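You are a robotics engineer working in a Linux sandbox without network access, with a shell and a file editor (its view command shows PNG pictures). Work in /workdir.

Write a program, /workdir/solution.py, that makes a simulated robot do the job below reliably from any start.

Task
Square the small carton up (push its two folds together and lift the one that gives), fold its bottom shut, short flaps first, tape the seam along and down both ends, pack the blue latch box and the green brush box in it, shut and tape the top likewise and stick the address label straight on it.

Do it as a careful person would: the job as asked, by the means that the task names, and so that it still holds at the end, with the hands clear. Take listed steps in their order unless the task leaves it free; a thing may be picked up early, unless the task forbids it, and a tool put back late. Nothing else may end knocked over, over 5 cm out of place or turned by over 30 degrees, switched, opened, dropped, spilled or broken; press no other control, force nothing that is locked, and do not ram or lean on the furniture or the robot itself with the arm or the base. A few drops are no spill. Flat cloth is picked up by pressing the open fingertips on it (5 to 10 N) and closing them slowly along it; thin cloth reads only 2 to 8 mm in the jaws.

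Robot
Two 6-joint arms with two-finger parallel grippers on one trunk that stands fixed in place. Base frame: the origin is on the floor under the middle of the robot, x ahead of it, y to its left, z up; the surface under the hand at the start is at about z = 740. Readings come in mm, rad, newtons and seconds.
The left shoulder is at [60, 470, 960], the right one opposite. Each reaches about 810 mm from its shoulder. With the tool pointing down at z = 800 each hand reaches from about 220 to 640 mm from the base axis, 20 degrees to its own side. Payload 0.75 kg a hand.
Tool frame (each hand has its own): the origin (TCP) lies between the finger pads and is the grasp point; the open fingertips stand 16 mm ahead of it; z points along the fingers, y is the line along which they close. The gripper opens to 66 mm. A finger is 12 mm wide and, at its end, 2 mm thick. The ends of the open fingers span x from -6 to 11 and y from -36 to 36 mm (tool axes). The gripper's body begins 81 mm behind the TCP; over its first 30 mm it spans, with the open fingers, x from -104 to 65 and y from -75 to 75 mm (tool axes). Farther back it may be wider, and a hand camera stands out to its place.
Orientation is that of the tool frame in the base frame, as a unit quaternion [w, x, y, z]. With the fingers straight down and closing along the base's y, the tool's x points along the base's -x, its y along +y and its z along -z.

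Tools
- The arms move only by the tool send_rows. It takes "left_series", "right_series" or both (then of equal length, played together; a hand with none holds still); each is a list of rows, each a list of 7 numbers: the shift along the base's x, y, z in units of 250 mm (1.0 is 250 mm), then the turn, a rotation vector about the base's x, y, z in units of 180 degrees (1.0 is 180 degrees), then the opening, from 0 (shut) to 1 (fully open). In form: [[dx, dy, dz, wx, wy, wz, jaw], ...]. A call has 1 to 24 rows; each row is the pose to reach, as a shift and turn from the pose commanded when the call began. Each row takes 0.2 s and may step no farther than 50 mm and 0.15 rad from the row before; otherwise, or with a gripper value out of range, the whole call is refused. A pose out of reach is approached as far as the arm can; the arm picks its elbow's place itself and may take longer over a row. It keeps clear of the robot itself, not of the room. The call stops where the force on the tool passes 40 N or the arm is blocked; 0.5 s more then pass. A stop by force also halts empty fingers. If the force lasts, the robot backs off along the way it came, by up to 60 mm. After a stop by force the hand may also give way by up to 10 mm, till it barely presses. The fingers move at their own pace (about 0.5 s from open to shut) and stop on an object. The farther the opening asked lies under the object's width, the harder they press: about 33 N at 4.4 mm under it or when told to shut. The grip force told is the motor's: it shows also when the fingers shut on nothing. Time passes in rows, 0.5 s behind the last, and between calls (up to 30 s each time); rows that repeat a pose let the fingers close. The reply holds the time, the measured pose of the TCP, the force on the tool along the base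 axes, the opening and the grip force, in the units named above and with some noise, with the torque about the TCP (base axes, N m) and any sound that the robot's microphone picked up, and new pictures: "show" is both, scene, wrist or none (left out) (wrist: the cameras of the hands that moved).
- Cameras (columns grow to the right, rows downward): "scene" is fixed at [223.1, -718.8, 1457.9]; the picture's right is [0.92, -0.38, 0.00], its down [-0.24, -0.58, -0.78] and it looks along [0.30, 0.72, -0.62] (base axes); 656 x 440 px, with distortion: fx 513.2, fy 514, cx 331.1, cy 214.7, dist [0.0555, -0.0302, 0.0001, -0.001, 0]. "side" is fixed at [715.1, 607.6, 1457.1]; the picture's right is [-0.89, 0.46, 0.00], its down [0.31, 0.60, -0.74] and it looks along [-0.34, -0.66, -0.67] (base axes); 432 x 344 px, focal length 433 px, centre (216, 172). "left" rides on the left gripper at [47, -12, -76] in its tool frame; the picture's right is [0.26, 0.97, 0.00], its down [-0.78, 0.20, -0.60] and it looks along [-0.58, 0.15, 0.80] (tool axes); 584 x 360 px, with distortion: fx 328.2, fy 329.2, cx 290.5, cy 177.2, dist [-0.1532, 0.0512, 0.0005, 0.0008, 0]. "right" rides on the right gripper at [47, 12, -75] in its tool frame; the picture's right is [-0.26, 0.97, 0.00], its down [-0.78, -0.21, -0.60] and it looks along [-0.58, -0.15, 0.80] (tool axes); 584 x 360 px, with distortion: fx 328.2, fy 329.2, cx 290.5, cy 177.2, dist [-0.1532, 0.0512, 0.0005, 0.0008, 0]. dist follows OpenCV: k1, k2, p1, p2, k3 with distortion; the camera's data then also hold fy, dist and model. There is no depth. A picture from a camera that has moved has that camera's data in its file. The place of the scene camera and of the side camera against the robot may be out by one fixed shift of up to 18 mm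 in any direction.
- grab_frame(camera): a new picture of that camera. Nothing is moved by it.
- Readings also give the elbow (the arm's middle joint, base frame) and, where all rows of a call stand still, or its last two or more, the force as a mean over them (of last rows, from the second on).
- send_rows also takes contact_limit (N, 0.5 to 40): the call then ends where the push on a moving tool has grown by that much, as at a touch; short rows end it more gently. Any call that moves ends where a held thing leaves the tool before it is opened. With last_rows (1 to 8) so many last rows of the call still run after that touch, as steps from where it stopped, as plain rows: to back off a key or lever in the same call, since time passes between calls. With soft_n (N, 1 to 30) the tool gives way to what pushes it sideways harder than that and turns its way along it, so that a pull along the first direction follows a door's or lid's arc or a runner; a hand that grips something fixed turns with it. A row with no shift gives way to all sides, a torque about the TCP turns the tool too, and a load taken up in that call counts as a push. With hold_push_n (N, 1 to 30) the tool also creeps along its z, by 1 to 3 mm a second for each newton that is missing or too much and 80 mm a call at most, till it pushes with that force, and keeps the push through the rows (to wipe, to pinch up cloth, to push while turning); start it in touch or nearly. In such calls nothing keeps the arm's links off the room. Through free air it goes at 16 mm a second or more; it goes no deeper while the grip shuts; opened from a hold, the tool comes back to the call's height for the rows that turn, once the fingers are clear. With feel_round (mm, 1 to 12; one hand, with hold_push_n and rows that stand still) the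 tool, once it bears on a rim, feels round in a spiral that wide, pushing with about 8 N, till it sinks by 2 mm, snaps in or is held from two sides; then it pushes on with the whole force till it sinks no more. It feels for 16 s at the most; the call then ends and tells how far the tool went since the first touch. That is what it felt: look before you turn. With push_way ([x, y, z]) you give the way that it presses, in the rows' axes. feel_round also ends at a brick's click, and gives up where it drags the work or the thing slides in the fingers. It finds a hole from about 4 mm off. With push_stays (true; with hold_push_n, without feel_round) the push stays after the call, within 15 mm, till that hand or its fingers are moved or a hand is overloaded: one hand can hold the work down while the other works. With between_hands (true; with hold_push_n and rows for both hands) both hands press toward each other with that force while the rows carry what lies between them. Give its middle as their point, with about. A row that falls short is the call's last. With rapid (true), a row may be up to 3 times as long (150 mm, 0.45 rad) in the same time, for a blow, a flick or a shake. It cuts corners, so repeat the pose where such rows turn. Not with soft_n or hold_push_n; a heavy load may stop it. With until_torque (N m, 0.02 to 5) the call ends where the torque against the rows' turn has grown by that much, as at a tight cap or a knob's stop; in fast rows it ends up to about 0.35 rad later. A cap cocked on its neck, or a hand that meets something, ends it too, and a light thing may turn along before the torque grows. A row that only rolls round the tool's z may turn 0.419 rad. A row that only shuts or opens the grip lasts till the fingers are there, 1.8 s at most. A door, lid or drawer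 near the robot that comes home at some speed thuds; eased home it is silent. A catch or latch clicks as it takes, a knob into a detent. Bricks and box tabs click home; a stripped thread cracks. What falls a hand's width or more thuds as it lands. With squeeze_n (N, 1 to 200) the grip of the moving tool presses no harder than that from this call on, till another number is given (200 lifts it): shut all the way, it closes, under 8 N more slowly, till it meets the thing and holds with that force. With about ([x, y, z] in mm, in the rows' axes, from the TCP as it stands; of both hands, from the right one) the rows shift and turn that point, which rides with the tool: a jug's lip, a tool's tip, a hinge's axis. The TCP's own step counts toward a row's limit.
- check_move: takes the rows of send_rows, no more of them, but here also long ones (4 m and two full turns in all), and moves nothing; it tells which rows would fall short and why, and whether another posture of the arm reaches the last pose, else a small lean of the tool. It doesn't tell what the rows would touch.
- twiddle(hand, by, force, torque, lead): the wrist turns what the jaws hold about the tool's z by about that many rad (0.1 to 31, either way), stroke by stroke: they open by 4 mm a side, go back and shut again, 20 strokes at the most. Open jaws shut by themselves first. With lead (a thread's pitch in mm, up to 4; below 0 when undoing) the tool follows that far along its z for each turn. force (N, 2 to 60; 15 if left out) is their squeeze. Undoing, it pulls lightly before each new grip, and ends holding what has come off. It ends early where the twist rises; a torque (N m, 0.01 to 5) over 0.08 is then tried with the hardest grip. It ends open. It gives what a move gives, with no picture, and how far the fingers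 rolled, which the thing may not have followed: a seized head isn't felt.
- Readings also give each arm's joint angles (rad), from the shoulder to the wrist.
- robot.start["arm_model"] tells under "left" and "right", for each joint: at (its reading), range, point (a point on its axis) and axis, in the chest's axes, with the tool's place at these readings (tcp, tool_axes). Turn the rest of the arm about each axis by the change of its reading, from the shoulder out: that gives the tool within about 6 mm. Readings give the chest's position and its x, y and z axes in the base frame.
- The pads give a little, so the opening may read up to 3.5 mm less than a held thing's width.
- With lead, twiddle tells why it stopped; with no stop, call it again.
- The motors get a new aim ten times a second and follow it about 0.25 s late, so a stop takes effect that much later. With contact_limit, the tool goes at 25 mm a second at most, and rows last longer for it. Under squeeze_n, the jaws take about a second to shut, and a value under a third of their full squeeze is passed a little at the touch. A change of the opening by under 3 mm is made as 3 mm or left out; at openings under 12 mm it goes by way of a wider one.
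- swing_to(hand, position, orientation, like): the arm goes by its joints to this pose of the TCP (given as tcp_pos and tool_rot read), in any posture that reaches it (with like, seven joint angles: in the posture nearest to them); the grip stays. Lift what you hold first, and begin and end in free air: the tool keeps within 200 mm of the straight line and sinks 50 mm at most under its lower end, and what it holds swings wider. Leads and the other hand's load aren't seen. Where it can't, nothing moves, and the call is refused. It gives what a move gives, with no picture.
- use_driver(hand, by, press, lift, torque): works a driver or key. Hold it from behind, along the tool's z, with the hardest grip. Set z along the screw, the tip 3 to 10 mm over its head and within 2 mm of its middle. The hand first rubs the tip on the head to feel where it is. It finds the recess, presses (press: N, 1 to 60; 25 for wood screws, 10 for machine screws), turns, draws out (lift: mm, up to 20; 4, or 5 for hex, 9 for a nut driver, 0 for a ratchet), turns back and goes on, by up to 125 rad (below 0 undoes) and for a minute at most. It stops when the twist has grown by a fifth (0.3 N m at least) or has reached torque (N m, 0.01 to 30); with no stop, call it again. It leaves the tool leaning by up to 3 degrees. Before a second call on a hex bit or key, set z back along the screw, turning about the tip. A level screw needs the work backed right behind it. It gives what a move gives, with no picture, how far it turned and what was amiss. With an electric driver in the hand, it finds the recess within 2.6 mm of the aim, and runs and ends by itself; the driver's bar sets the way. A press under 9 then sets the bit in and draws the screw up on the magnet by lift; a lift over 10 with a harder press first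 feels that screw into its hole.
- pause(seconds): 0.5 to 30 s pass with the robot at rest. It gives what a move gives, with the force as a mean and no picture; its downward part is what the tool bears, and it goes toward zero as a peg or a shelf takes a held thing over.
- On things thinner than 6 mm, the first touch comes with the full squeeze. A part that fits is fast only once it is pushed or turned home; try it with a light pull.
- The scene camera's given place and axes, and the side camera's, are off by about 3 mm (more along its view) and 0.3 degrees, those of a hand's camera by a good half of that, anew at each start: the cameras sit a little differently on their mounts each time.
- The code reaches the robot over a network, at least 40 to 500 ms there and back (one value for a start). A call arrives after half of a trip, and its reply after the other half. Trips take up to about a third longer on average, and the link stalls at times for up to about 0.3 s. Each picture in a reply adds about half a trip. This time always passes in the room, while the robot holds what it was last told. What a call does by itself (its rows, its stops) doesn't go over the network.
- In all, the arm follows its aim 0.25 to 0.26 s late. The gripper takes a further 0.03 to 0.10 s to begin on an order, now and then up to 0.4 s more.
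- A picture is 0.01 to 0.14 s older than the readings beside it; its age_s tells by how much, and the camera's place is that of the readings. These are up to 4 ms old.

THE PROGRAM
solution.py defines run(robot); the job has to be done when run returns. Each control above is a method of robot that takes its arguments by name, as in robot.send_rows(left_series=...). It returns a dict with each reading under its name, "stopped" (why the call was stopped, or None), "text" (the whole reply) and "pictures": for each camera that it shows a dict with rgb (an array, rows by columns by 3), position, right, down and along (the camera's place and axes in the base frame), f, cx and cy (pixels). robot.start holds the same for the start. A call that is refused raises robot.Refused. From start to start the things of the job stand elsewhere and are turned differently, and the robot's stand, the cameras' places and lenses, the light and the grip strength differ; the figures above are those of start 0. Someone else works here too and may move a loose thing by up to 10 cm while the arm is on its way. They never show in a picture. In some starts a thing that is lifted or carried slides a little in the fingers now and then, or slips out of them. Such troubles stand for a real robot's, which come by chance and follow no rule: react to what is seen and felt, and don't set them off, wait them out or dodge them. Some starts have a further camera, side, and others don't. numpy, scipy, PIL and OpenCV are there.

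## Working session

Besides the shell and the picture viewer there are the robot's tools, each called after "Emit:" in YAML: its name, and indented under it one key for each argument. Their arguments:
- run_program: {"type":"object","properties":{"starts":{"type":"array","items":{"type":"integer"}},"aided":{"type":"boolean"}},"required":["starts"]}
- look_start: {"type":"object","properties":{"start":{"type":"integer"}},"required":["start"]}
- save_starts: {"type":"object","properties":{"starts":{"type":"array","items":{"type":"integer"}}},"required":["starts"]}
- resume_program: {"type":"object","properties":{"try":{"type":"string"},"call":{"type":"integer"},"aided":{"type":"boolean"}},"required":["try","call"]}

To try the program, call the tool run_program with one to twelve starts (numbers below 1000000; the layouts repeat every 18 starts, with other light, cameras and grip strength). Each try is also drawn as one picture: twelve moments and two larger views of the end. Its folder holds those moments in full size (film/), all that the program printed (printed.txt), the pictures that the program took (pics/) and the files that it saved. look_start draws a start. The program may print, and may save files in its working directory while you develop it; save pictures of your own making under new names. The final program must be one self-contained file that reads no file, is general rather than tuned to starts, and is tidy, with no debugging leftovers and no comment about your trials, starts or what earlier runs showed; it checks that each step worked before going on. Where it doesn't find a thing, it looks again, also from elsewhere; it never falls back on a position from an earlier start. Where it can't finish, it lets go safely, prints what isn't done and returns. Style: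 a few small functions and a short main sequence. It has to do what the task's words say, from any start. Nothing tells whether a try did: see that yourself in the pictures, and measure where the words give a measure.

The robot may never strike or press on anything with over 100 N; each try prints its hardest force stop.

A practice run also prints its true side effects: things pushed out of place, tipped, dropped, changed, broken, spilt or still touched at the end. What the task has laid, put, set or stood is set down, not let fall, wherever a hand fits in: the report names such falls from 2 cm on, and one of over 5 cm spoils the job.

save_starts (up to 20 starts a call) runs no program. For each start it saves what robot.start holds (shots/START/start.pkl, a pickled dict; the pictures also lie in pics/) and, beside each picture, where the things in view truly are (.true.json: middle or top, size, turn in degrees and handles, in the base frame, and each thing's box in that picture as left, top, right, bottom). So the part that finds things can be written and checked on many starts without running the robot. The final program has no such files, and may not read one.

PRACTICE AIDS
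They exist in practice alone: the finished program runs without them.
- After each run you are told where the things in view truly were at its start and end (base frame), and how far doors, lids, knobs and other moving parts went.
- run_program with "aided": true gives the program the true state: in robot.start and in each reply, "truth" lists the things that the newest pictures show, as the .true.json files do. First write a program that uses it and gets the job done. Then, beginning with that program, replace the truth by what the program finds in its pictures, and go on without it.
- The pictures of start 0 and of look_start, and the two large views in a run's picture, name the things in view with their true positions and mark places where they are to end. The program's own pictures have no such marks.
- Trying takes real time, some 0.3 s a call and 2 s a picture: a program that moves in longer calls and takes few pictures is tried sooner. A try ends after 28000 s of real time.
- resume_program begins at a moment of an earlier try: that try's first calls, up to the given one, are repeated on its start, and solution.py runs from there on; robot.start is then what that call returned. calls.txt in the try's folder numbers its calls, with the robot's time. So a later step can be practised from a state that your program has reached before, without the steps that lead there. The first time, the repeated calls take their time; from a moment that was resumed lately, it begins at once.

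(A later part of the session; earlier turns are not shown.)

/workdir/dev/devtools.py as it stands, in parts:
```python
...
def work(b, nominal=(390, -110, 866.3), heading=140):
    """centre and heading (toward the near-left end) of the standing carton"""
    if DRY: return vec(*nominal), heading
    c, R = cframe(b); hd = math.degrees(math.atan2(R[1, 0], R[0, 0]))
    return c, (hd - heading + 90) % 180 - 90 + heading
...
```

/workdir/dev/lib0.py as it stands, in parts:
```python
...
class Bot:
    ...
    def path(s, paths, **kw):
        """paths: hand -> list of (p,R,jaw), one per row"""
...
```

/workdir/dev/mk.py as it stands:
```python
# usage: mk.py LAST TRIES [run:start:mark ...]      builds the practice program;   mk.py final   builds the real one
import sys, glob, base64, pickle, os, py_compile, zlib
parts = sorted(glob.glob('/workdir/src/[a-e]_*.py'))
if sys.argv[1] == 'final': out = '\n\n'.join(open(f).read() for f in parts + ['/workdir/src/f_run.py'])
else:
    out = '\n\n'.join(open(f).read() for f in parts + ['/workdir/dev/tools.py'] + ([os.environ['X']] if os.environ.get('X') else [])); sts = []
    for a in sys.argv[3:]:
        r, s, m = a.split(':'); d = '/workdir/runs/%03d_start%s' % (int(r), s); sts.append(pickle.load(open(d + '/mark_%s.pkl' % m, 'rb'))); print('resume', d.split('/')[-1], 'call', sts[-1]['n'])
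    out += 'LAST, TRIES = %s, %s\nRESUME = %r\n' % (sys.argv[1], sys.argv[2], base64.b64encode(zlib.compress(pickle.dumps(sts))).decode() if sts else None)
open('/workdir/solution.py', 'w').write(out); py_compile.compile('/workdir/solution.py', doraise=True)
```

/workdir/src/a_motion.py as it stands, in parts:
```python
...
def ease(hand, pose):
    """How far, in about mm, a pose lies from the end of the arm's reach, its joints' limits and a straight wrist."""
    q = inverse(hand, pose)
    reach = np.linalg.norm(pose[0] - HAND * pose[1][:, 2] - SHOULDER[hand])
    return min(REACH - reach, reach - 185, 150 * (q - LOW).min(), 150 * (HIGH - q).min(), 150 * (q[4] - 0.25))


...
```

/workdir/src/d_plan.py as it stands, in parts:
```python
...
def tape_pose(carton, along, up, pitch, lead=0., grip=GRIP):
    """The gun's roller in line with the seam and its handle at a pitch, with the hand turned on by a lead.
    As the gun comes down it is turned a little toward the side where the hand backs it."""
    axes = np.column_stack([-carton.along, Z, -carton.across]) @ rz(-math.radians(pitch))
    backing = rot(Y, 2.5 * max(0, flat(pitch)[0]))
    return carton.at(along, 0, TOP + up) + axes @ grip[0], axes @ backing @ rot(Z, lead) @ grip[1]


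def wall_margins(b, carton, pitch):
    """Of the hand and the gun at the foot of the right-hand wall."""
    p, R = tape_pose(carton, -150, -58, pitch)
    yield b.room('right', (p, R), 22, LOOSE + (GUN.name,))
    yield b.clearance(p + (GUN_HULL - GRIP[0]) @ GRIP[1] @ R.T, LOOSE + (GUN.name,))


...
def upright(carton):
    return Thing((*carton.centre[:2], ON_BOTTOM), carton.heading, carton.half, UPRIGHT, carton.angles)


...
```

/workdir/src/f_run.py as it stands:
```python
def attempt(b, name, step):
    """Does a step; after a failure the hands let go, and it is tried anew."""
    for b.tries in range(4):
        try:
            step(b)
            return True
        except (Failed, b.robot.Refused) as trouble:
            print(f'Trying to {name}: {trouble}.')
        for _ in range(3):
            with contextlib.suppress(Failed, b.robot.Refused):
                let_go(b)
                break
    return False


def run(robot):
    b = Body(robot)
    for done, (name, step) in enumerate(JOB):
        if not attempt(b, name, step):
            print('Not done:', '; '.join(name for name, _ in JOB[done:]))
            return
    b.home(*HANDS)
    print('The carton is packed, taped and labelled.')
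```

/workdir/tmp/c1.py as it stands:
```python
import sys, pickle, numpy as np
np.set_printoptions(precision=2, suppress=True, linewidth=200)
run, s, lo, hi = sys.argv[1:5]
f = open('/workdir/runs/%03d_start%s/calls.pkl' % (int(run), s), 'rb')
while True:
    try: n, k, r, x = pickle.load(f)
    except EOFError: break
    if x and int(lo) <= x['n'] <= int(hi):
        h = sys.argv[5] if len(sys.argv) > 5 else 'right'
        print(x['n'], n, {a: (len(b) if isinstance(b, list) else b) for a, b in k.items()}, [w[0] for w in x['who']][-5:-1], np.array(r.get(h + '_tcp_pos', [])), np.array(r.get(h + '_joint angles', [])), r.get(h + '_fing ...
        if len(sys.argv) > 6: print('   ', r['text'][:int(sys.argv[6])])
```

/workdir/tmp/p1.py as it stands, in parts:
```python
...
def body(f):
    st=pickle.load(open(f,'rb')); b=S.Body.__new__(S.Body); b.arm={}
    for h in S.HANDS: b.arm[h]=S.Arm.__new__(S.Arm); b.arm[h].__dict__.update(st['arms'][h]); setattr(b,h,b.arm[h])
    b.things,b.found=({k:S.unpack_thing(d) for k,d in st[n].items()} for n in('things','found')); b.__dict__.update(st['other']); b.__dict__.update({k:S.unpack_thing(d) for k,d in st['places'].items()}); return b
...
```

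```bash
cd /workdir; cat src/b_sight.py; cat dev/tools.py
```

```text
# ---------------------------------------------------------------- the things' shapes

LONG, WIDE, FLAP, BOARD = 220., 150., 76., 3.5
HINGE = (50.7, 46.7)                     # of the long and of the short flaps, from the carton's middle
ON_FLAPS, ON_BOTTOM = TABLE + 126.3, TABLE + 52.3    # height of the middle of a standing carton
CUBE = grid((0, 1), (0, 1), (0, 1))
EDGES = np.array([(a, a | bit) for a in range(8) for bit in (1, 2, 4) if not a & bit])


def slab(corner, *sides):
    return corner + CUBE @ np.array(sides)


def cuboid(x, y, z):
    return slab(vec(x[0], y[0], z[0]), (x[1] - x[0]) * X, (y[1] - y[0]) * Y, (z[1] - z[0]) * Z)


def panels(corner_angle, bends, under):
    """Walls and flaps round the carton's middle, long and short in turn; the upper flaps have bends of their own."""
    side = WIDE * flat(corner_angle)
    corners = [-LONG / 2 * X - side / 2, LONG / 2 * X - side / 2, LONG / 2 * X + side / 2, -LONG / 2 * X + side / 2]
    for i, (a, b) in enumerate(zip(corners, corners[1:] + corners[:1])):
        along, half = unit(b - a), HINGE[i % 2]
        out = np.cross(along, Z)
        yield slab(a - half * Z, b - a, 2 * half * Z, BOARD * out)
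        for up, bend in ((Z, bends[i]), (-Z, under)):
            c, s, _ = flat(bend)
            yield slab(a + 3 * along + half * up, b - a - 6 * along, FLAP * (c * up - s * out), BOARD * (c * out + s * up))


def lying(corner_angle):
    """The carton on its front wall, round the middle of that wall; its length points to the fold that rises."""
    solids = np.array(list(panels(corner_angle, (0, 0, 0, 0), 0))) + WIDE / 2 * flat(corner_angle)
    return solids[..., [0, 2, 1]] + (TABLE + BOARD) * Z


def standing(level):
    def shape(corner_angle=90, *bends):
        return np.array(list(panels(corner_angle, bends or (0, 0, 0, 0), 0 if level == ON_FLAPS else 90))) + level * Z
    return shape


def plain(length, width, low, high):
    return lambda: cuboid((-length / 2, length / 2), (-width / 2, width / 2), (low, high))[None]


def tape_gun():
    """Handle and roll, round the roller; the length points from the handle to the roller."""
    roll = [cuboid((-53, 53), (-10.5, 10.5), (745, 793)) @ rot(Z, a) + vec(-104, 59, 0) for a in np.arange(8) * 22.5]
    return np.array(roll + [cuboid((-295, -172), (23, 43), (754, 784))])


def held_gun():
    """The same round the middle of the roller, with the tape that runs from the roll round the roller."""
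    roller = [cuboid((-12, 12), (-5, 5), (-24, 24)) @ rot(Z, a) for a in np.arange(4) * 45]
    return np.vstack([tape_gun() - 769 * Z, roller, [slab(vec(-113, 6, -24), vec(111, -18, 0), Y, 48 * Z)]])


def toppled(roll, rise):
    """The gun rolled about its length, with its roller's end raised."""
    solids = (tape_gun() - 769 * Z) @ (rot(Y, -rise) @ rot(X, roll)).T
    return solids + (TABLE - solids[..., 2].min()) * Z


def leaflet():
    return slab(vec(-210, -96, TABLE), 420 * X, vec(0, 135, 265), Y)[None]


def placed(solids, x, y, heading):
    return solids @ rz(math.radians(heading)).T + vec(x, y, 0)


def made(kind, place, angles=()):
    """A thing of a kind at an x, y and heading; the angles are the further numbers of its shape."""
    return Thing((*place[:2], kind.level), place[2], np.ptp(kind.shape(*angles), axis=(0, 1)) / 2, kind, angles)


def solids_of(thing):
    return placed(thing.kind.shape(*thing.angles), *thing.place)


def bounds(thing):
    solids = thing.kind.shape(*thing.angles)
    return Thing(placed(solids.min(axis=(0, 1)) + thing.half, *thing.place), thing.heading, thing.half)


CARTON = 'carton'
FLAP_STATES = [(90, long, right, long, left) for long, right, left in
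               ((0, 0, 0), (-40, 0, 0), (-40, 92, 0), (-40, 0, 92), (-40, 92, 92), (52, 92, 92), (90, 90, 90))]
Kind = collections.namedtuple('Kind', 'name colours shape level distance states outline like', defaults=[(), 130, ()])
BLUE = Kind('blue box', 'blue/table tan', plain(95, 50, TABLE, TABLE + 40), TABLE + 20, 240)
GREEN = Kind('green box', 'green/table tan', plain(85, 45, TABLE, TABLE + 32), TABLE + 16, 240)
LABEL = Kind('label', 'white/table grey tan', plain(114, 76, 814.6, 815), 815, 240, like=['leaflet'])
STUCK = Kind('stuck label', 'white/tan orange', plain(114, 76, ON_BOTTOM + 52.4, ON_BOTTOM + 52.8), ON_BOTTOM + 52.6, 300)
GUN = Kind('tape gun', 'yellow orange tan/table', tape_gun, TABLE + 29, 340, outline=280, like=['leaflet', CARTON])
OVERTURNED = GUN._replace(shape=lambda: toppled(180, -3))
ON_ROLL, ON_ROLLER = GUN._replace(shape=lambda: toppled(-90, 21)), GUN._replace(shape=lambda: toppled(90, 0))
HELD_GUN = 'yellow orange tan/table grey white'
LEAFLET = Kind('leaflet', 'white/table grey', leaflet, TABLE, 450)
LYING = Kind(CARTON, 'tan/table', lying, TABLE + BOARD, 430, [(2,), (30,), (60,), (90,), (120,)], 500)
INVERTED = Kind(CARTON, 'tan orange/table grey', standing(ON_FLAPS), ON_FLAPS, 400, FLAP_STATES, 500)
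UPRIGHT = Kind(CARTON, 'tan orange/table grey', standing(ON_BOTTOM), ON_BOTTOM, 400, FLAP_STATES, 500)


# ---------------------------------------------------------------- pictures

COLOURS = {'table': (-0.27, 0.13), 'grey': (-0.08, -0.03), 'tan': (0.11, -0.25), 'blue': (-0.62, 0.48),
           'green': (-0.65, -0.33), 'yellow': (0.16, -0.95), 'orange': (0.33, -0.7)}    # log(R/G), log(B/G)
SIZE, FOCAL = (680, 420), 328.
FINGER = np.vstack([grid((-6, 11), (0, 2), [TIP]), grid((-36, 30), (0, 30), [-72])])


class View:
    """A picture of a hand's camera, undistorted and sorted by colour."""

    def __init__(self, arm, picture):
        R = axes_of(picture) @ arm.lens[1].T
        self.arm, self.askew = arm, np.zeros(6)
        self.q = inverse(arm.hand, (picture['position'] - R @ arm.lens[0], R), arm.q, REACH + 2)
        self.aim()
        own = np.array([[picture['f'], 0, picture['cx']], [0, picture['fy'], picture['cy']], [0, 0, 1]])
        new = np.array([[FOCAL, 0, SIZE[0] / 2], [0, FOCAL, SIZE[1] / 2], [0, 0, 1]])
        maps = cv2.initUndistortRectifyMap(own, vec(*picture['dist']), None, new, SIZE, cv2.CV_32FC1)
        smooth = cv2.GaussianBlur(np.float32(picture['rgb']) + 8, (0, 0), 0.8)
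        rgb = cv2.remap(smooth, *maps, cv2.INTER_LINEAR, borderValue=(np.nan,) * 3)
        p, R = forward(arm.hand, self.q + arm.offset)
        fingers = self.draw([p + (FINGER + arm.gap / 2 * Y) * (1, side, 1) @ R.T for side in (1, -1)])
        self.free = np.isfinite(rgb[..., 0]) & (cv2.dilate(fingers, np.ones((11, 11))) == 0)
        self.rgb = np.nan_to_num(rgb, nan=8)
        tint = np.log(self.rgb[..., ::2] / self.rgb[..., 1:2])
        table = self.free & (np.linalg.norm(tint - COLOURS['table'], axis=2) < 0.13) & (self.rgb[..., 1] > 55)
        if table.sum() > 5000:
            arm.casts.append([*np.median(tint[table], axis=0) - COLOURS['table'], np.percentile(self.rgb[table][:, 1], 70)])
        *cast, level = np.median(arm.casts or [(0, 0, 130)], axis=0)
        tint, self.bright = tint - cast, self.rgb[..., 1] / level
        kind = np.argmin([np.linalg.norm(tint - c, axis=2) for c in COLOURS.values()], axis=0)
        kind[(self.bright > 0.7) & (tint[..., 1] > 0.29)] = list(COLOURS).index('blue')    # a sheen makes it paler
        self.shows = {name: self.free & (kind == i) for i, name in enumerate(COLOURS)}
        self.shows['white'] = self.shows['grey'] & (self.bright > 0.85)
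        self.shows['grey'] &= ~self.shows['white'] & (self.rgb[..., 1] > 24)
        for name in ('blue', 'green'):
            self.fill(name)

    def fill(self, colour):
        """Gives the stickers and print on a box the colour of the box."""
        mask = np.zeros(SIZE[::-1], np.uint8)
        for contour in cv2.findContours(np.uint8(self.shows[colour]), cv2.RETR_EXTERNAL, cv2.CHAIN_APPROX_SIMPLE)[0]:
            if cv2.contourArea(contour) > 100:
                cv2.fillConvexPoly(mask, cv2.convexHull(contour), 1)
        for name in ('table', 'grey', 'white', 'tan'):
            self.shows[name] &= mask == 0
        self.shows[colour] |= self.free & (mask > 0)

    def aim(self):
        """Works out where the camera truly was."""
        p, R = forward(self.arm.hand, self.q + self.arm.offset)
        askew = self.arm.askew + self.askew
        self.place, self.axes = p + R @ (self.arm.lens[0] + askew[:3]), R @ self.arm.lens[1] @ turn(askew[3:])

    def project(self, points):
        local = (points - self.place) @ self.axes
        return FOCAL * local[..., :2] / np.maximum(local[..., 2:], 10) + np.divide(SIZE, 2)

    def draw(self, solids):
        mask = np.zeros(SIZE[::-1], np.uint8)
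        for corners in self.project(np.array(solids)):
            cv2.fillConvexPoly(mask, cv2.convexHull(np.int32(np.round(corners * 8))), 1, shift=3)
        return mask

    def evidence(self, colours):
        """For colours given as 'own/background': 1 where the picture shows the former, -1 for the latter, else 0."""
        own, background = (sum(self.shows[c] for c in part.split()) for part in colours.split('/'))
        return np.float32(own - background)

    def edges(self, solids, evidence, reach):
        """Points of the solids' outline (as corners and weights), its normals and where the picture shows it."""
        corners = solids.reshape(-1, 3)
        ends = (8 * np.arange(len(solids))[:, None, None] + EDGES).reshape(-1, 2)
        counts = (np.linalg.norm(corners[ends[:, 0]] - corners[ends[:, 1]], axis=1) / 7).astype(int)
        share = np.concatenate([(np.arange(n) + 0.5) / n for n in counts if n])[:, None]
        ends = np.repeat(ends, counts, axis=0)
        a, b = corners[ends[:, 0]], corners[ends[:, 1]]
        pixels = self.project(a + share * (b - a))
        normals = (self.project(a + (share + 0.01) * (b - a)) - pixels)[:, ::-1] * (1, -1)
        normals /= np.linalg.norm(normals, axis=1, keepdims=True) + 1e-9
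        mask = self.draw(solids)
        normals *= (sample(mask, pixels - 1.8 * normals) - sample(mask, pixels + 1.8 * normals))[:, None]
        on = np.flatnonzero(normals.any(axis=1))
        run = np.arange(-reach - 5, reach + 5.1, 0.5)
        total = np.cumsum(sample(evidence, pixels[on, None] + run[:, None] * normals[on, None], 1), axis=1)
        step = (2 * total[:, 10:-10] - total[:, :-20] - total[:, 20:]) / 10
        best = (step - 0.2 * np.abs(run[10:-10]) / reach).argmax(axis=1) if len(on) else on
        found = step[np.arange(len(on)), best] > 1.4
        on, out = on[found], run[10 + best[found], None] + 0.25
        return ends[on], share[on], normals[on], pixels[on] + out * normals[on]

    def misfit(self, solids, edges):
        ends, share, normals, seen = edges
        a, b = solids.reshape(-1, 3)[ends.T]
        return ((self.project(a + share * (b - a)) - seen) * normals).sum(axis=1)


def sample(image, pixels, order=0):
    return map_coordinates(image, [pixels[..., 1], pixels[..., 0]], order=order, output=np.float32)


def fit(views, colours, shape, guess, spread, reaches=(25, 12, 6)):
    """The numbers, near the guess, with which shape lies on the edges in the pictures."""
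    evidence, x = [view.evidence(colours) for view in views], np.zeros(len(guess))
    for reach in reaches:
        solids = shape(guess + x * spread)
        edges = [view.edges(solids, e, reach) for view, e in zip(views, evidence)]

        def residuals(x):
            solids = shape(guess + x * spread)
            r = np.concatenate([view.misfit(solids, e) for view, e in zip(views, edges)]) / (reach / 4)
            return np.r_[np.sign(r) * np.sqrt(np.log1p(r * r)) * 0.7, x]

        x = least_squares(residuals, x, max_nfev=8).x
    shape(guess + x * spread)
    return guess + x * spread


def hunt(views, colours, solids, xs, ys, headings):
    """The place on a grid at which the solids' points fall on their colours and those round them do not."""
    middles = solids.mean(axis=1, keepdims=True)
    inner = (0.55 * solids[:, None] + 0.35 * solids[:, :, None] + 0.1 * middles[:, None]).reshape(-1, 3)
    inner = inner[np.random.default_rng(0).permutation(len(inner))[:120]]
    low, high = solids.min(axis=(0, 1)), solids.max(axis=(0, 1))
    rim = np.array([low + (high - low) * (a, b, 1) + (2 * a - 1, 2 * b - 1, 0) * vec(20, 20, 0)
                    for a, b in grid(*[np.linspace(0, 1, 5)] * 2) if a in (0, 1) or b in (0, 1)])
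    places, scores = grid(xs, ys, [0])[:, None], np.zeros((len(headings), len(xs) * len(ys)))
    for view in views:
        evidence = view.evidence(colours)
        for score, heading in zip(scores, headings):
            inside, outside = (sample(evidence, view.project(places + placed(p, 0, 0, heading))) for p in (inner, rim))
            score += inside.mean(axis=1) - np.maximum(outside, 0).mean(axis=1)
    h, i = np.unravel_index(scores.argmax(), scores.shape)
    return vec(*places[i, 0, :2], headings[h])


def agreement(views, colours, solids):
    """How well the pictures show the solids (1 at best), and how many mm of their outline they confirm."""
    inside, confirmed = [], 0
    for view in views:
        evidence = view.evidence(colours)
        inside.append(evidence[view.draw(solids) > 0])
        confirmed += 7 * (np.abs(view.misfit(solids, view.edges(solids, evidence, 4))) < 2.5).sum()
    inside = np.concatenate(inside)
    return inside.sum() / (np.abs(inside).sum() + 200), confirmed


def spill(views, colours, solids):
    """The share of a band round the solids that has their own colour."""
    band = []
    for view in views:
        near, far = (cv2.dilate(view.draw(solids), np.ones((n, n))) for n in (7, 23))
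        band.append(view.evidence(colours)[(far > near) & view.free])
    return np.mean(np.concatenate([*band, [0]]) > 0)


def table_edges(views):
    """Where the table begins in front of the robot, and where it ends on the left: a sharp step with no table beyond."""
    def edge(run, points):
        votes, voters = 0, 20
        for view in views:
            images = np.log(view.rgb[..., 1]), 1. * view.free, 1. * (view.shows['table'] & (view.bright > 0.5))
            shade, free, table = (sample(image, view.project(points)).reshape(len(run), -1) for image in images)
            step = np.abs(shade[:-4] - shade[2:-2]) > 0.15
            votes = votes + (step * table[:-4] * free[2:-2] - 0.25 * table[4:]).sum(axis=1)
            voters = voters + free[2:-2].sum(axis=1)
        return run[1 + (votes / voters).argmax()]

    xs, ys = np.arange(400, 150, -4), np.arange(100, 600, 4)
    front = edge(xs, grid(xs, range(-300, 200, 10), [TABLE]))
    return front, edge(ys, grid(ys, range(front + 20, 640, 10), [TABLE])[:, [1, 0, 2]])
import pickle, base64, time, traceback, zlib
np.set_printoptions(precision=1, suppress=True, linewidth=200)
LOG = open('log.txt', 'w'); DRY = False
def log(*a): print(*a, file=LOG, flush=True)
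class Rec:
    def __init__(s, robot):
        s._r = robot; s.start = robot.start; s.Refused = robot.Refused; s.f = open('calls.pkl', 'wb'); s.n = 0; s.truth = {t['name']: t for t in robot.start.get('truth', [])}; s.last = robot.start; s.time = 0; s.body = None
        pickle.dump(('start', {}, s.strip(robot.start), None), s.f)
    def strip(s, r): return {k: (v if k != 'pictures' else {c: {a: b for a, b in p.items() if a != 'rgb'} for c, p in v.items()}) for k, v in r.items()}
    def __getattr__(s, n):
        def f(**k):
            r = getattr(s._r, n)(**k); s.n += 1; s.last = r; s.time = r.get('time_s', s.time); b = s.body
            who = [(fr.name, fr.lineno) for fr in traceback.extract_stack(limit=9) if 'solution' in fr.filename]
            pickle.dump((n, k, s.strip(r), dict(n=s.n, who=who, cal={h: (a.offset, a.askew) for h, a in b.arm.items()})), s.f); s.f.flush()
            s.truth.update({t['name']: t for t in r.get('truth', [])})
            if r.get('stopped'): log('  #%d STOP' % s.n, r['stopped'][11:90])
            for l in r['text'].split('\n'):
                if 'heard' in l and l.replace('rip', '').strip(', ') != 'heard:': log('  #%d' % s.n, l[:60])
            return r
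        return f
def cframe(T):
    A, P = [], []
    for n, d, h in (('left', vec(111.75, 0, 0), 46.7), ('right', vec(-111.75, 0, 0), 46.7), ('back', vec(0, 76.75, 0), 50.7), ('front', vec(0, -76.75, 0), 50.7)):
        w = T.get('small carton %s wall' % n if n != 'front' else 'small carton')
        if w: A.append(d); P.append(w['centre'])
        for e, s in (('bottom', -1), ('top', 1)):
            f = T.get('small carton %s %s flap' % (n, e))
            if f: A.append(d + s * h * Z); P.append(f['pivot'])
    A, P = np.array(A), np.array(P, float)
    R = Rotation.align_vectors(P - P.mean(0), A - A.mean(0))[0].as_matrix()
    return P.mean(0) - R @ A.mean(0), R
def state(r):
    T = {t['name']: t for t in r.get('truth', [])}
    if not T or DRY: return ''
    f = lambda n: ('%d' % round(T['small carton ' + n]['now'])) if 'small carton ' + n in T else '?'
    w = f('left wall') if f('left wall') != '?' else f('right wall')
    s = 'w%s' % w + ''.join(' %s[%s]' % (e[0], ' '.join(f('%s %s flap' % (k, e)) for k in ('left', 'right', 'front', 'back'))) for e in ('bottom', 'top'))
    try:
        if w != '?' and abs(int(w) - 90) > 20: t = T['small carton']; return s + ' C(%d %d %d) h%d' % (*t['centre'], t['yaw'])
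        c, R = cframe(T); return s + ' c(%.0f %.0f %.0f) h%.0f z%s' % (*c, math.degrees(math.atan2(R[1, 0], R[0, 0])) % 180, ('%+d' % round(R[2, 2]) if abs(R[2, 2]) > .9995 else R[2].round(2).tolist()))
    except Exception: return s
def iv(v): return '(' + ' '.join('%d' % round(x) for x in v) + ')'
def caller(depth=3):
    st = [fr for fr in traceback.extract_stack(limit=12)[:-2] if 'solution' in fr.filename and fr.name not in ('shift', 'f', 'g', 'home', 'travel', 'trim', 'move', 'release')]
    return '%s:%d' % (st[-1].name, st[-1].lineno)
def spy():
    def wrap(name):
        old = getattr(Body, name)
        def g(b, *a, **k):
            r = old(b, *a, **k); hands = [a[0]] if name == 'grip' else list(a[0]) if name in ('move', 'travel') else []
            log('#%d %ds %s %s' % (b.robot.n, b.robot.time, name[0], caller()), *['%s%s e%s F%s g%.0f' % (h[0].upper(), iv(b.arm[h].where()), iv(b.arm[h].miss), iv(b.robot.last.get(h + '_contact_force', (0, 0, 0))), b.arm[h].gap) for h in hands], state(b.robot.last))
            return r
        setattr(Body, name, g)
    for n in ('move', 'travel', 'grip'): wrap(n)
    G = globals(); old_match = G['match']
    def g(views, guess):
        thing, seen = old_match(views, guess); T = B0.robot.truth; k = thing.kind
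        t = T.get({'blue box': 'blue latch box', 'green box': 'green brush box', 'label': 'address label', 'stuck label': 'address label', 'tape gun': 'yellow tape gun', 'leaflet': 'carton leaflet'}.get(k.name))
        log('   SEE', k.name, 'guess', iv(guess.place), '->', thing.place, thing.angles if len(thing.angles) else '', seen, '%.2f %d' % agreement(views, k.colours, solids_of(thing)), t and ('true', t['centre'], t['yaw'], t.get('tilt')) or state(B0.robot.last))
        return thing, seen
    if not DRY: G['match'] = g
def pack_thing(t): return dict(centre=t.centre, heading=t.heading, half=t.half, kind=t.kind and [n for n in KINDS if globals()[n] is t.kind][0], angles=t.angles)
def unpack_thing(d): return Thing(**dict(d, kind=d['kind'] and globals()[d['kind']]))
KINDS = 'OVERTURNED ON_ROLL ON_ROLLER STUCK BLUE GREEN LABEL GUN LEAFLET LYING INVERTED UPRIGHT'.split()
def mark(b, name, step):
    st = dict(n=b.robot.n, step=step, truth=b.robot.truth, arms={h: dict(a.__dict__) for h, a in b.arm.items()}, things={k: pack_thing(t) for k, t in b.things.items()}, found={k: pack_thing(t) for k, t in b.found.items()},
              fallen={k: pack_thing(t) for k, t in b.fallen.items()}, other={k: v for k, v in b.__dict__.items() if k in ('front', 'edge')}, places={k: pack_thing(v) for k, v in b.__dict__.items() if k in ('work', 'packing')})
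    pickle.dump(st, open('mark_%s.pkl' % name, 'wb')); log('== mark', name, 'call', b.robot.n, JOB[step][0] if step < len(JOB) else 'end')
def begin(robot):
    global B0
    spy(); rec = Rec(robot)
    if not RESUME: b = B0 = rec.body = Body(rec); return b, 0
    p = robot.start['left_tcp_pos'] + robot.start['right_tcp_pos'] if isinstance(robot.start['left_tcp_pos'], list) else np.r_[robot.start['left_tcp_pos'], robot.start['right_tcp_pos']]
    sts = pickle.loads(zlib.decompress(base64.b64decode(RESUME)))
    st = min(sts, key=lambda s: np.abs(np.r_[s['arms']['left']['reading'][0], s['arms']['right']['reading'][0]] - p).sum())
    b = B0 = rec.body = Body.__new__(Body); b.robot, b.heard, b.arm = rec, '', {}
    for h in HANDS: b.arm[h] = Arm.__new__(Arm); b.arm[h].__dict__.update(st['arms'][h]); setattr(b, h, b.arm[h])
    b.things, b.found = ({k: unpack_thing(d) for k, d in st[n].items()} for n in ('things', 'found'))
    b.fallen = {k: unpack_thing(d) for k, d in st.get('fallen', {}).items()}; [a.drop() for a in b.arm.values()]
    b.__dict__.update(st['other']); b.__dict__.update({k: unpack_thing(d) for k, d in st['places'].items()}); rec.n = st['n']; rec.truth = {**st['truth'], **rec.truth}
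    return b, st['step']
def run(robot):
    b, first = begin(robot)
    try:
        for i in range(first, min(LAST + 1, len(JOB))):
            if i > first: b.wait(.5); mark(b, str(i), i)
            if DRY: robot.tag = str(i)
            for b.tries in range(TRIES):
                try: JOB[i][1](b); break
                except Failed as e:
                    log('FAILED', JOB[i][0], ':', e)
                    if not DRY: b.robot.grab_frame(camera='scene')
                    for _ in range(3):
                        try: let_go(b); break
                        except Failed as e: log('LET GO FAILED', e)
                    if b.tries == TRIES - 1: return
            if i == 0: log('cal', *[np.degrees(a.offset) for a in b.arm.values()], b.front, b.edge)
            if i == 1: log('plan', b.work.place, b.packing.place)
            if not DRY: b.robot.grab_frame(camera='scene')
        b.wait(.5); mark(b, str(i + 1), i + 1); log('DONE')
    except Exception:
        log(traceback.format_exc())
        if DRY: raise
```

```bash
cd /workdir; python3 tmp/g30.py 059 | head -40; cat dev/x_var.py; cat tmp/p1.py; cat dev/all.sh
```

```text
L0  059 90 sq33 grasp -42(-181   0) lift  -2(-192  -1) gauge  -2(-199 -14) turn   1   0   0  -2  -2  -3  -3  -4
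L0  059 90 sq33 grasp -42(-182  -4) lift  -5(-190  -6) gauge  -5(-198 -20) turn   0  -1  -1  -1  -6  -6 -14 -15
L0  059 90 sq33 grasp -42(-180   3) lift   0(-191   1) gauge   0(-198 -12) turn   1   0   0  -2  -3  -3  -3  -3
L6  059 78 sq22 grasp -42(-187   0) lift   1(-195  -4) gauge   0(-196  -6) turn  -1  -1  -1  -5  -5  -3  -5  -5
L6  059 78 sq22 grasp -42(-189  -4) lift  -4(-195 -10) gauge  -3(-196 -12) turn   0  -2  -2  -2  -6  -9  -9 -10
L6  059 78 sq22 grasp -42(-188   0) lift   1(-195  -4) gauge   0(-197  -6) turn   0  -1  -1  -1  -5  -4  -8  -8
L6  059 78 sq22 grasp -42(-188   3) lift   2(-195  -1) gauge   2(-197  -3) turn   0  -1  -1  -4  -4  -4  -6  -7
L10 059 82 sq32 grasp -42(-194   2) lift   4(-195  -6) gauge   5(-190   5) turn   0   0   0  -2  -2  -2  -2  -2
L10 059 82 sq32 grasp -42(-196  -2) lift   1(-196 -10) gauge   2(-191   1) turn   0   0   0   0  -3  -3  -2  -2
L10 059 82 sq32 grasp -42(-194   1) lift   3(-193  -7) gauge   4(-189   4) turn   0   0   0   0  -3  -3  -3  -3
L10 059 82 sq33 grasp -42(-199   2) lift   4(-198  -7) gauge   4(-193   4) turn   0   0   0  -2  -2  -3  -1  -2
L12 059 84 sq33 grasp -42(-202   2) lift   2(-203 -11) gauge   3(-195   9) turn  -1   0   0  -1   0  -1   0  -1
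L12 059 84 sq32 grasp -42(-204  -3) lift  -1(-204 -15) gauge   5(-203   9) turn  -1   0   1   1  -2  -3   0   0
L13 059 85 sq32 grasp -42(-196   1) lift   2(-198  -8) gauge   2(-194   5) turn   0   0   0  -1  -2  -2  -2  -2
L15 059 87 sq33 grasp -42(-191   1) lift   1(-197  -6) gauge   1(-197  -2) turn   0   0   0  -1  -1  -2  -2  -2
L15 059 87 sq32 grasp -43(-192  -4) lift  -3(-197 -12) gauge  -3(-196  -9) turn   0   0   0   0  -2  -3  -4  -4
L15 059 87 sq32 grasp -42(-193   1) lift   1(-198  -5) gauge   4(-201   1) turn   0   0   1   0  -2  -3  -2  -2
L15 059 87 sq33 grasp -42(-192   5) lift   3(-197  -2) gauge   3(-197   1) turn   0   0   0  -2  -2  -1  -1  -1
_hold_gun = hold_gun
def hold_gun(b, grip):
    _hold_gun(b, grip)
    if grip is not GRIP and not DRY: log('   GAUGE tcp', grip[0], 'rot', -np.degrees(rotvec(grip[1] @ GRIP[1].T)))
VAR = [0, 0]
_rest = rest_pose
def rest_pose(gun, up=0., ahead=0.): return _rest(gun, up + VAR[0], ahead)
def draw_tape(b, carton):
    roll(b, carton, [(30, 12, 92)], 0, 8, 10)
    if VAR[1]:
        roll(b, carton, [(94, 12, 88)], 0, 7, 10)
        roll(b, carton, [(94, 12, 31)], 0, 2, 10)
    else:
        roll(b, carton, [(75, 12, 50)], 0, 7, 10)
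    _, top = roll(b, carton, [(100, 12, 31)], 0, 5, 6)
    along, level = 108, 12
    while along < 160:
        drop = top - roll(b, carton, [(along, level, 31)], 0, 5)[1]
        if drop > 23:
            return along, top
        along, level = (along + 2, level - 5) if drop > 6 else (along + 5, level)
    raise Failed('the roller does not get over the edge')
def is_taped(b):
    locate(b, HANDS, b.found[CARTON]); return True
def passes(b):
    for VAR[:] in ((4, 0), (0, 1), (4, 1), (7, 0)):
        log('VAR', VAR)
        try: b.tries = 0; tape(b)
        except Failed as e: log('FAILED', e); let_go(b); is_taped(b)
JOB = JOB[:6] + (('tape', passes),)
import sys,glob,pickle,time,types; sys.path.insert(0,'dev')
from off import *
src=open('dev/tools.py').read(); exec(src[src.index('def pack_thing'):src.index('def mark')],S.__dict__)
def body(f):
    st=pickle.load(open(f,'rb')); b=S.Body.__new__(S.Body); b.arm={}
    for h in S.HANDS: b.arm[h]=S.Arm.__new__(S.Arm); b.arm[h].__dict__.update(st['arms'][h]); setattr(b,h,b.arm[h])
    b.things,b.found=({k:S.unpack_thing(d) for k,d in st[n].items()} for n in('things','found')); b.__dict__.update(st['other']); b.__dict__.update({k:S.unpack_thing(d) for k,d in st['places'].items()}); return b
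if __name__=='__main__':
  for f in sorted(glob.glob('runs/05[78]_start*/mark_2.pkl'),key=lambda f:int(f.split('start')[1].split('/')[0])%18):
    b=body(f); c=b.found[S.CARTON]; m=min(S.squaring_margins(b,c)); s=int(f.split('start')[1].split('/')[0])
    if m>12: continue
    t=time.time(); g,r=S.plan_squaring(b,c); t1=time.time(); w=S.plan_sliding(b,c,g); t2=time.time()
    def cl(way): 
        P=np.vstack([np.linspace(a.place,d.place,9) for a,d in zip(way,way[1:])]); 
        return min((b.things[n].distance(S.bounds(c.to(p)).points(30)),n) for p in P for n in b.things if n!=S.CARTON)
    print('L%d'%(s%18),s,'m%.0f->%.0f'%(m,r),c.place.round(),(w[1].place-c.place).round(),(g.place-c.place).round(),'here %.0f %s'%cl([c,c]),'| straight %.0f %s'%cl([c,g]),'| via %.0f %s'%cl(w),'%.1fs %.1fs'%(t1-t,t2-t1))
cd /workdir; timeout 560 python3 dev/fake.py $1 > tmp/d1.txt 2>&1 & timeout 560 python3 dev/fake.py $2 > tmp/d2.txt 2>&1; wait; cat tmp/d1.txt tmp/d2.txt
```

```bash
cd /workdir; grep -n "VAR\|FAILED\|STOP\|GAUGE" runs/059_start84/log.txt | cut -c1-150; awk '/^#43[0-9] |^#44[0-9] |^#42[5-9] /' runs/059_start84/log.txt | cut -c1-170
```

```text
142:  #198 STOP row 2 (right hand): the held thing left the tool; the commanded pose is now the
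151:  #207 STOP row 1 (left hand): the held thing left the tool; the commanded pose is now the 
165:VAR [4, 0]
177:   GAUGE tcp [-196.    31.    -9.7] rot [-0.   3.5 -0. ]
215:VAR [0, 1]
227:   GAUGE tcp [-202.1   31.    -7.3] rot [-0.   5.6 -0. ]
271:VAR [4, 1]
286:  #389 STOP row 10 (right hand): the held thing left the tool; the commanded pose is now th
287:FAILED the tape gun has slipped out of the right hand
296:VAR [7, 0]
339:   GAUGE tcp [-199.2   31.    -8.5] rot [-0.   3.4 -0. ]
344:  #444 STOP row 4 (right hand): the force on the tool passed its limit at 40 N (the reading
345:  #445 STOP row 4 (right hand): the force on the tool passed its limit at 40 N (the reading
346:  #446 STOP row 9 (right hand): the force on the tool passed its limit at 40 N (the reading
347:FAILED an arm is blocked
352:  #454 STOP row 4 (right hand): the force on the tool passed its limit at 40 N (the reading
#426 1208s m take_gun:1654 R(368 -619 938) e(0 0 0) F(2 0 -6) g22 w88 b[? 93 ? ?] t[? ? ? ?] c(381 -92 866) h142 z-1
#427 1209s g take_gun:1655 R(368 -619 938) e(0 0 0) F(1 0 -5) g22 w88 b[? 93 ? ?] t[? ? ? ?] c(381 -92 866) h142 z-1
#430 1222s t gauge_gun:1672 R(566 -223 1133) e(-1 1 -4) F(9 2 1) g22 w88 b[96 93 90 90] t[0 ? 1 ?] c(382 -92 866) h142 z-1
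#431 1227s t look:751 L(383 -68 1126) e(-1 -1 -5) F(4 -4 2) g66 w88 b[96 93 90 90] t[? 0 1 1] c(381 -92 866) h142 z-1
#435 1242s t tape:1804 L(368 -94 1001) e(0 0 -4) F(-1 2 -1) g66 w88 b[96 93 90 90] t[0 0 1 1] c(382 -92 866) h142 z-1
#438 1247s m hold_down:1718 L(368 -91 932) e(0 2 -4) F(-1 5 -3) g66 w88 b[96 93 90 90] t[0 0 1 1] c(382 -92 866) h142 z-1
#439 1249s m hold_down:1719 L(365 -96 919) e(-3 -2 -1) F(-4 4 16) g33 w88 b[96 93 90 90] t[0 0 0 2] c(382 -92 866) h142 z-1
#440 1254s m roll:1711 R(626 -286 959) e(-1 0 -3) F(2 0 -5) g22 w88 b[96 93 90 90] t[0 0 0 2] c(382 -92 866) h142 z-1
#447 1265s g let_go:1915 L(365 -95 920) e(-3 -1 0) F(-4 5 -1) g45 w88 b[96 93 90 90] t[0 0 0 1] c(378 -88 866) h141 z-1
#448 1268s m let_go:1916 L(351 -90 1039) e(2 -11 37) F(3 -6 2) g45 w88 b[96 93 90 90] t[0 0 ? 1] c(378 -88 866) h141 z-1
```

```bash
cd /workdir; grep -n "VAR\|FAILED\|STOP\|GAUGE" runs/059_start90/log.txt | cut -c1-150; n=$(grep -n "FAILED" runs/059_start90/log.txt | head -1 | cut -d: -f1); sed -n "$((n-32)),$((n))p" runs/059_start90/log.txt | cut -c1-150
```

```text
145:  #198 STOP row 1 (left hand): the held thing left the tool; the commanded pose is now the 
160:VAR [4, 0]
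172:   GAUGE tcp [-203.5   31.   -12.2] rot [-0.  -1.3 -0. ]
210:VAR [0, 1]
222:   GAUGE tcp [-200.2   31.   -19.6] rot [-0.  -3.8 -0. ]
260:VAR [4, 1]
272:   GAUGE tcp [-202.6   31.   -12.8] rot [-0.  -0.9 -0. ]
306:FAILED the roller does not get over the edge
320:VAR [7, 0]
332:   GAUGE tcp [-202.7   31.    -5.6] rot [-0.  -0.4 -0. ]
#373 1077s m hold_down:1718 L(370 -82 935) e(0 1 -1) F(-2 4 -2) g66 w88 b[98 93 90 90] t[? 0 0 1] c(379 -99 866) h137 z-1
#374 1079s m hold_down:1719 L(368 -82 916) e(-3 1 -4) F(2 -4 16) g33 w88 b[98 93 90 90] t[? 0 -2 3] c(378 -101 866) h137 z-1
#375 1083s m roll:1711 R(624 -290 959) e(0 -1 -6) F(11 -1 -4) g22 w88 b[98 93 90 90] t[? 0 -1 2] c(378 -100 866) h137 z-1
#378 1090s m roll:1711 R(606 -274 965) e(1 -4 -1) F(2 -4 -4) g22 w88 b[98 93 90 90] t[? 0 0 2] c(379 -100 866) h137 z-1
#380 1095s m roll:1711 R(600 -263 1016) e(-5 8 1) F(4 -1 -4) g22 w88 b[98 93 90 90] t[? 0 0 1] c(379 -100 866) h137 z-1
#381 1100s m roll:1711 R(550 -216 1087) e(-4 5 3) F(0 0 -5) g22 w88 b[98 93 90 90] t[? 0 0 1] c(379 -99 866) h137 z-1
#382 1105s m roll:1711 R(511 -175 1122) e(-1 3 1) F(3 2 -3) g22 w88 b[98 93 90 90] t[? 0 0 1] c(379 -99 866) h137 z-1
#383 1107s m roll:1711 R(505 -172 1111) e(-1 1 -6) F(0 1 -1) g22 w88 b[98 93 90 90] t[? 0 0 1] c(379 -99 866) h136 z-1
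#384 1110s m roll:1711 R(475 -145 1107) e(-3 3 -7) F(-4 -2 -5) g22 w88 b[98 93 90 90] t[? 0 0 1] c(379 -99 866) h136 z-1
#385 1112s m tape:1809 L(370 -81 946) e(0 2 0) F(-2 4 -2) g33 w88 b[98 93 90 90] t[? 0 0 1] c(380 -99 866) h137 z-1
#386 1115s m tape:1810 L(360 -19 974) e(0 2 -1) F(1 0 -1) g33 w88 b[98 93 90 90] t[? 0 0 1] c(380 -99 866) h137 z-1
#388 1123s t tape:1811 L(431 -16 965) e(2 -1 -5) F(7 -6 1) g0 w88 b[98 93 90 90] t[0 0 0 ?] c(380 -99 866) h137 z-1
#389 1125s m hold_down:1718 L(411 -37 933) e(1 2 -3) F(-5 4 -3) g0 w88 b[98 93 90 90] t[0 0 0 ?] c(380 -99 866) h137 z-1
#390 1127s m hold_down:1719 L(408 -39 920) e(-2 0 0) F(2 -1 18) g0 w88 b[98 93 90 90] t[? 0 -2 4] c(377 -102 866) h137 z-1
#391 1131s m roll:1711 R(399 -80 1115) e(0 -1 -6) F(-1 -1 -5) g22 w88 b[98 93 90 90] t[? 0 -2 3] c(377 -102 866) h137 z-1
  #392 heard: snap
#392 1134s m roll:1711 R(341 -27 1116) e(1 0 -7) F(0 -2 -4) g22 w88 b[98 93 90 90] t[? 0 -2 3] c(377 -102 866) h137 z-1
#393 1139s m roll:1711 R(211 88 1054) e(-1 1 -3) F(1 -6 -5) g22 w88 b[98 93 90 90] t[? 0 -2 3] c(377 -102 866) h137 z-1
#394 1141s m roll:1711 R(203 94 1052) e(-5 2 -5) F(-1 5 -2) g22 w88 b[98 93 90 90] t[? 0 -2 3] c(377 -102 866) h137 z-1
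#395 1143s m roll:1711 R(200 98 1047) e(-1 1 -10) F(1 -3 -5) g22 w88 b[98 93 90 90] t[? 0 -2 3] c(377 -102 866) h137 z-1
#396 1144s m roll:1711 R(195 102 1046) e(-2 2 -10) F(-1 10 -2) g22 w88 b[98 93 90 90] t[? 0 -2 3] c(377 -102 866) h137 z-1
#397 1146s m roll:1711 R(191 105 1046) e(-3 2 -11) F(0 -4 -6) g22 w88 b[98 93 90 90] t[? 0 -2 3] c(377 -102 866) h137 z-1
#398 1148s m roll:1711 R(188 109 1047) e(-2 2 -9) F(0 12 -3) g22 w88 b[98 93 90 90] t[? 0 -2 3] c(377 -102 866) h137 z-1
#399 1150s m roll:1711 R(184 112 1048) e(-2 2 -8) F(1 -6 -6) g22 w88 b[98 93 90 90] t[? 0 -2 3] c(377 -102 866) h137 z-1
#400 1152s m roll:1711 R(181 114 1049) e(-1 1 -7) F(1 -9 -7) g22 w88 b[98 93 90 90] t[? 0 -2 3] c(377 -102 866) h137 z-1
#401 1154s m roll:1711 R(177 116 1047) e(-2 1 -9) F(-1 3 -4) g22 w88 b[98 93 90 90] t[? 0 -2 3] c(377 -102 866) h137 z-1
#402 1156s m roll:1711 R(174 117 1048) e(-2 2 -6) F(0 -10 -6) g22 w88 b[98 93 90 90] t[? 0 -2 3] c(378 -102 866) h137 z-1
#403 1158s m roll:1711 R(171 116 1054) e(-2 1 0) F(2 -10 -6) g22 w88 b[98 93 90 90] t[? 0 -2 3] c(378 -101 866) h137 z-1
#404 1160s m roll:1711 R(168 116 1036) e(-2 2 -16) F(-2 15 -3) g22 w88 b[98 93 90 90] t[? 0 -2 3] c(378 -101 866) h137 z-1
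#405 1162s m roll:1711 R(167 117 1036) e(-1 2 -12) F(1 -8 -7) g22 w88 b[98 93 90 90] t[? 0 -2 3] c(378 -101 866) h137 z-1
#406 1165s m roll:1711 R(165 119 1033) e(-1 1 -10) F(-1 6 -3) g22 w88 b[98 93 90 90] t[? 0 -2 3] c(378 -101 866) h137 z-1
#407 1167s m roll:1711 R(164 121 1036) e(-1 2 -2) F(2 -9 -5) g22 w88 b[98 93 90 90] t[? 0 -2 3] c(378 -101 866) h137 z-1
FAILED the roller does not get over the edge
```

```bash
cd /workdir; python3 tmp/c1.py 59 84 439 447 right | cut -c1-220; grep "^cal" runs/059_start84/log.txt runs/059_start90/log.txt; python3 tmp/c1.py 59 90 375 380 right | cut -c1-220; python3 tmp/c1.py 59 84 244 252 right | cut -c1-220
```

```text
439 send_rows {'left_series': 6} ['g', 'move', 'play', 'send'] [ 564.9 -226.1 1158.5] [ 0.27  0.43  0.    0.81  0.54  1.38 -0.57] 21.8 32.2 None
440 send_rows {'right_series': 17} ['g', 'move', 'play', 'send'] [ 635.1 -295.4  977.6] [ 0.    1.06  0.    0.45  1.06  1.68 -0.49] 21.8 32.8 None
441 send_rows {'right_series': 4} ['start_tape', 'trim', 'play', 'send'] [ 634.9 -295.8  978.6] [ 0.    1.06  0.    0.44  1.06  1.68 -0.48] 21.8 32.1 None
442 send_rows {'right_series': 4} ['start_tape', 'trim', 'play', 'send'] [ 634.6 -295.2  977.3] [ 0.    1.07  0.    0.42  1.07  1.69 -0.47] 21.8 32.5 None
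443 send_rows {'right_series': 4} ['start_tape', 'trim', 'play', 'send'] [ 634.5 -296.2  976. ] [ 0.    1.09  0.    0.4   1.07  1.7  -0.46] 21.8 32.6 None
444 send_rows {'right_series': 10} ['g', 'move', 'play', 'send'] [ 627.5 -288.7  919.5] [ 0.01  1.12  0.    0.53  1.07  1.66 -0.52] 21.8 32.7 stopped in row 4 (right hand): the force on the tool passed its limit at 40 N 
445 send_rows {'right_series': 10} ['g', 'move', 'play', 'send'] [ 625.4 -290.6  910.9] [ 0.01  1.13  0.    0.55  1.07  1.66 -0.52] 21.8 32.1 stopped in row 4 (right hand): the force on the tool passed its limit at 40 N 
446 send_rows {'right_series': 18} ['g', 'move', 'play', 'send'] [ 626.2 -285.4  923.3] [ 0.02  1.11  0.    0.55  1.09  1.66 -0.51] 21.8 32.3 stopped in row 9 (right hand): the force on the tool passed its limit at 40 N 
447 send_rows {'left_series': 4} ['let_go', 'release', 'g', 'grip'] [ 626.4 -285.7  923.4] [ 0.01  1.11  0.    0.55  1.08  1.66 -0.51] 21.8 32.3 None
runs/059_start84/log.txt:cal [ 0.9  0.4 -0.8  0.5 -0.2 -2.8] [ 0.1  0.1  0.4 -2.3  2.   2.6] 192 360
runs/059_start90/log.txt:cal [-0.1  0.5  0.2 -1.8  0.7  1.3] [ 0.4 -0.2 -0.4  1.6 -0.6  1.6] 196 472
375 send_rows {'right_series': 17} ['g', 'move', 'play', 'send'] [ 621.  -310.4  958.3] [-0.02  0.87  0.    0.86  1.05  1.52 -0.64] 21.7 32.2 None
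376 send_rows {'right_series': 4} ['start_tape', 'trim', 'play', 'send'] [ 620.3 -309.4  960. ] [-0.02  0.87  0.    0.86  1.04  1.53 -0.63] 21.7 32.2 None
377 send_rows {'right_series': 4} ['start_tape', 'trim', 'play', 'send'] [ 621.2 -308.7  964. ] [-0.02  0.87  0.    0.85  1.04  1.53 -0.62] 21.7 32.4 None
378 send_rows {'right_series': 10} ['g', 'move', 'play', 'send'] [ 603.  -294.9  964. ] [-0.    0.8   0.    1.    1.08  1.49 -0.66] 21.9 33.0 None
379 pause {'seconds': 1} ['passes', 'tape', 'start_tape', 'wait'] [ 603.  -294.7  964.2] [ 0.    0.8   0.    1.    1.08  1.49 -0.66] 21.9 32.7 None
380 send_rows {'right_series': 16} ['g', 'move', 'play', 'send'] [ 598.7 -283.9 1014. ] [ 0.02  0.76  0.    0.9   1.08  1.56 -0.51] 21.9 33.2 None
244 send_rows {'right_series': 13} ['g', 'move', 'play', 'send'] [ 367.5 -589.4  958.1] [-0.45 -0.15  0.    2.11  0.15  0.99  2.43] 21.8 14.2 None
245 send_rows {'right_series': 4, 'squeeze_n': 200} ['tape', 'take_gun', 'g', 'grip'] [ 367.5 -589.4  958.1] [-0.45 -0.15  0.    2.11  0.15  0.99  2.43] 21.8 32.7 None
246 send_rows {'right_series': 19} ['g', 'travel', 'play', 'send'] [ 481.  -501.7 1027.2] [-0.19  0.    0.    1.74  0.29  1.09  1.36] 21.8 32.3 None
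247 send_rows {'right_series': 18} ['g', 'travel', 'play', 'send'] [ 542.9 -366.2 1103.9] [0.06 0.15 0.   1.34 0.41 1.2  0.3 ] 21.8 32.6 None
248 send_rows {'right_series': 18} ['g', 'travel', 'play', 'send'] [ 542.5 -247.6 1161.7] [ 0.26  0.27  0.    1.05  0.5   1.28 -0.54] 21.8 32.6 None
249 send_rows {'left_series': 19} ['g', 'travel', 'play', 'send'] [ 542.4 -247.5 1161.2] [ 0.26  0.27  0.    1.05  0.5   1.28 -0.54] 21.8 32.3 None
250 grab_frame {'camera': 'left'} ['tape', 'gauge_gun', 'look', 'snap'] [] [] None None None
251 send_rows {'left_series': 20} ['g', 'travel', 'play', 'send'] [ 542.4 -247.5 1161.9] [ 0.26  0.27  0.    1.05  0.5   1.28 -0.54] 21.8 32.4 None
252 send_rows {'left_series': 20} ['g', 'travel', 'play', 'send'] [ 542.7 -247.4 1162.4] [ 0.26  0.27  0.    1.05  0.5   1.28 -0.54] 21.8 32.2 None
```

```bash
cd /workdir; python3 dev/mk.py 15 4 >/dev/null; cat > tmp/p5.py <<'E'
import sys; sys.path.insert(0,'tmp'); from p1 import *
import numpy as np
for f in sorted(glob.glob('runs/05[78]_start*/mark_6.pkl'),key=lambda f:int(f.split('start')[1].split('/')[0])%18):
    b=body(f); c=b.found[S.CARTON]; s=int(f.split('start')[1].split('/')[0])
    out=[]
    for cc in (c,S.upright(c)):
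      for pitch in (140,130,120,110):
        p,R=S.tape_pose(cc,-150,-58,pitch)
        out.append('%3.0f/%3.0f'%(S.ease('right',(p,R)),min(S.wall_margins(b,cc,pitch))))
      out.append('|')
    print('L%2d'%(s%18),s,b.work.place.round(),c.place.round(),*out)
E
python3 tmp/p5.py
```

```text
L 0 72 [ 370. -115.  137.] [ 376. -106.  137.]  33/ 33  50/ 50  69/ 69  88/ 88 |  41/ 41  66/ 58  90/ 70 110/ 90 |
L 0 90 [ 370. -105.  137.] [378. -90. 137.]  31/ 31  48/ 48  66/ 66  84/ 84 |  40/ 40  63/ 58  87/ 70 108/ 89 |
L 1 73 [ 370. -105.  137.] [ 371. -103.  136.]  46/ 46  63/ 63  80/ 80  98/ 98 |  51/ 47  77/ 55 101/ 67 105/ 85 |
L 1 91 [ 370. -105.  137.] [ 369. -100.  134.]  57/ 57  73/ 73  89/ 89 106/106 |  57/ 55  82/ 64 106/ 75 101/ 94 |
L 3 75 [ 360. -105.  137.] [ 362. -100.  137.]  44/ 14  61/ 28  79/ 38  98/ 59 |  50/-15  76/  6 101/  9 107/ 24 |
L 4 76 [ 390. -105.  137.] [ 395. -101.  136.]  21/ 21  39/ 39  57/ 57  76/ 76 |  30/ 30  54/ 54  78/ 78 102/102 |
L 6 78 [ 370. -115.  137.] [ 369. -108.  138.]  36/ 34  54/ 54  73/ 73  92/ 92 |  44/  4  69/ 30  94/ 48 110/ 63 |
L 7 79 [ 330. -145.  144.] [ 331. -144.  141.]  48/ 46  68/ 67  90/ 81 112/ 97 |  52/ 18  80/ 33 106/ 50 118/ 65 |
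L 8 80 [ 370. -115.  137.] [ 374. -104.  136.]  39/ 39  56/ 56  74/ 74  92/ 92 |  46/ 41  71/ 58  96/ 70 108/ 90 |
L 9 81 [ 370. -115.  137.] [ 369. -110.  136.]  48/ 48  65/ 65  83/ 83 101/101 |  52/ 52  78/ 78 103/103 106/106 |
L10 82 [ 370. -115.  137.] [ 368. -114.  136.]  46/ 46  63/ 63  82/ 82 100/100 |  51/ 15  77/ 51 102/ 64 108/ 84 |
L11 83 [ 370. -115.  137.] [ 372. -111.  137.]  40/ 40  57/ 57  75/ 75  95/ 95 |  47/ 35  73/ 42  97/ 57 109/ 73 |
L14 86 [ 370. -105.  137.] [ 367. -100.  137.]  41/ 41  58/ 58  76/ 76  95/ 95 |  48/ 48  74/ 74  98/ 98 107/107 |
L15 87 [ 370. -105.  137.] [375. -98. 136.]  43/ 43  59/ 59  77/ 77  94/ 94 |  49/ 49  75/ 75  99/ 99 105/105 |
L16 88 [ 370. -105.  137.] [ 367. -105.  136.]  45/ 45  62/ 62  80/ 80  99/ 99 |  50/ 50  77/ 77 101/101 107/107 |
L17 89 [ 390. -105.  137.] [396. -91. 137.]  10/ 10  28/ 28  46/ 46  65/ 65 |  19/ 19  43/ 43  67/ 67  91/ 91 |
```

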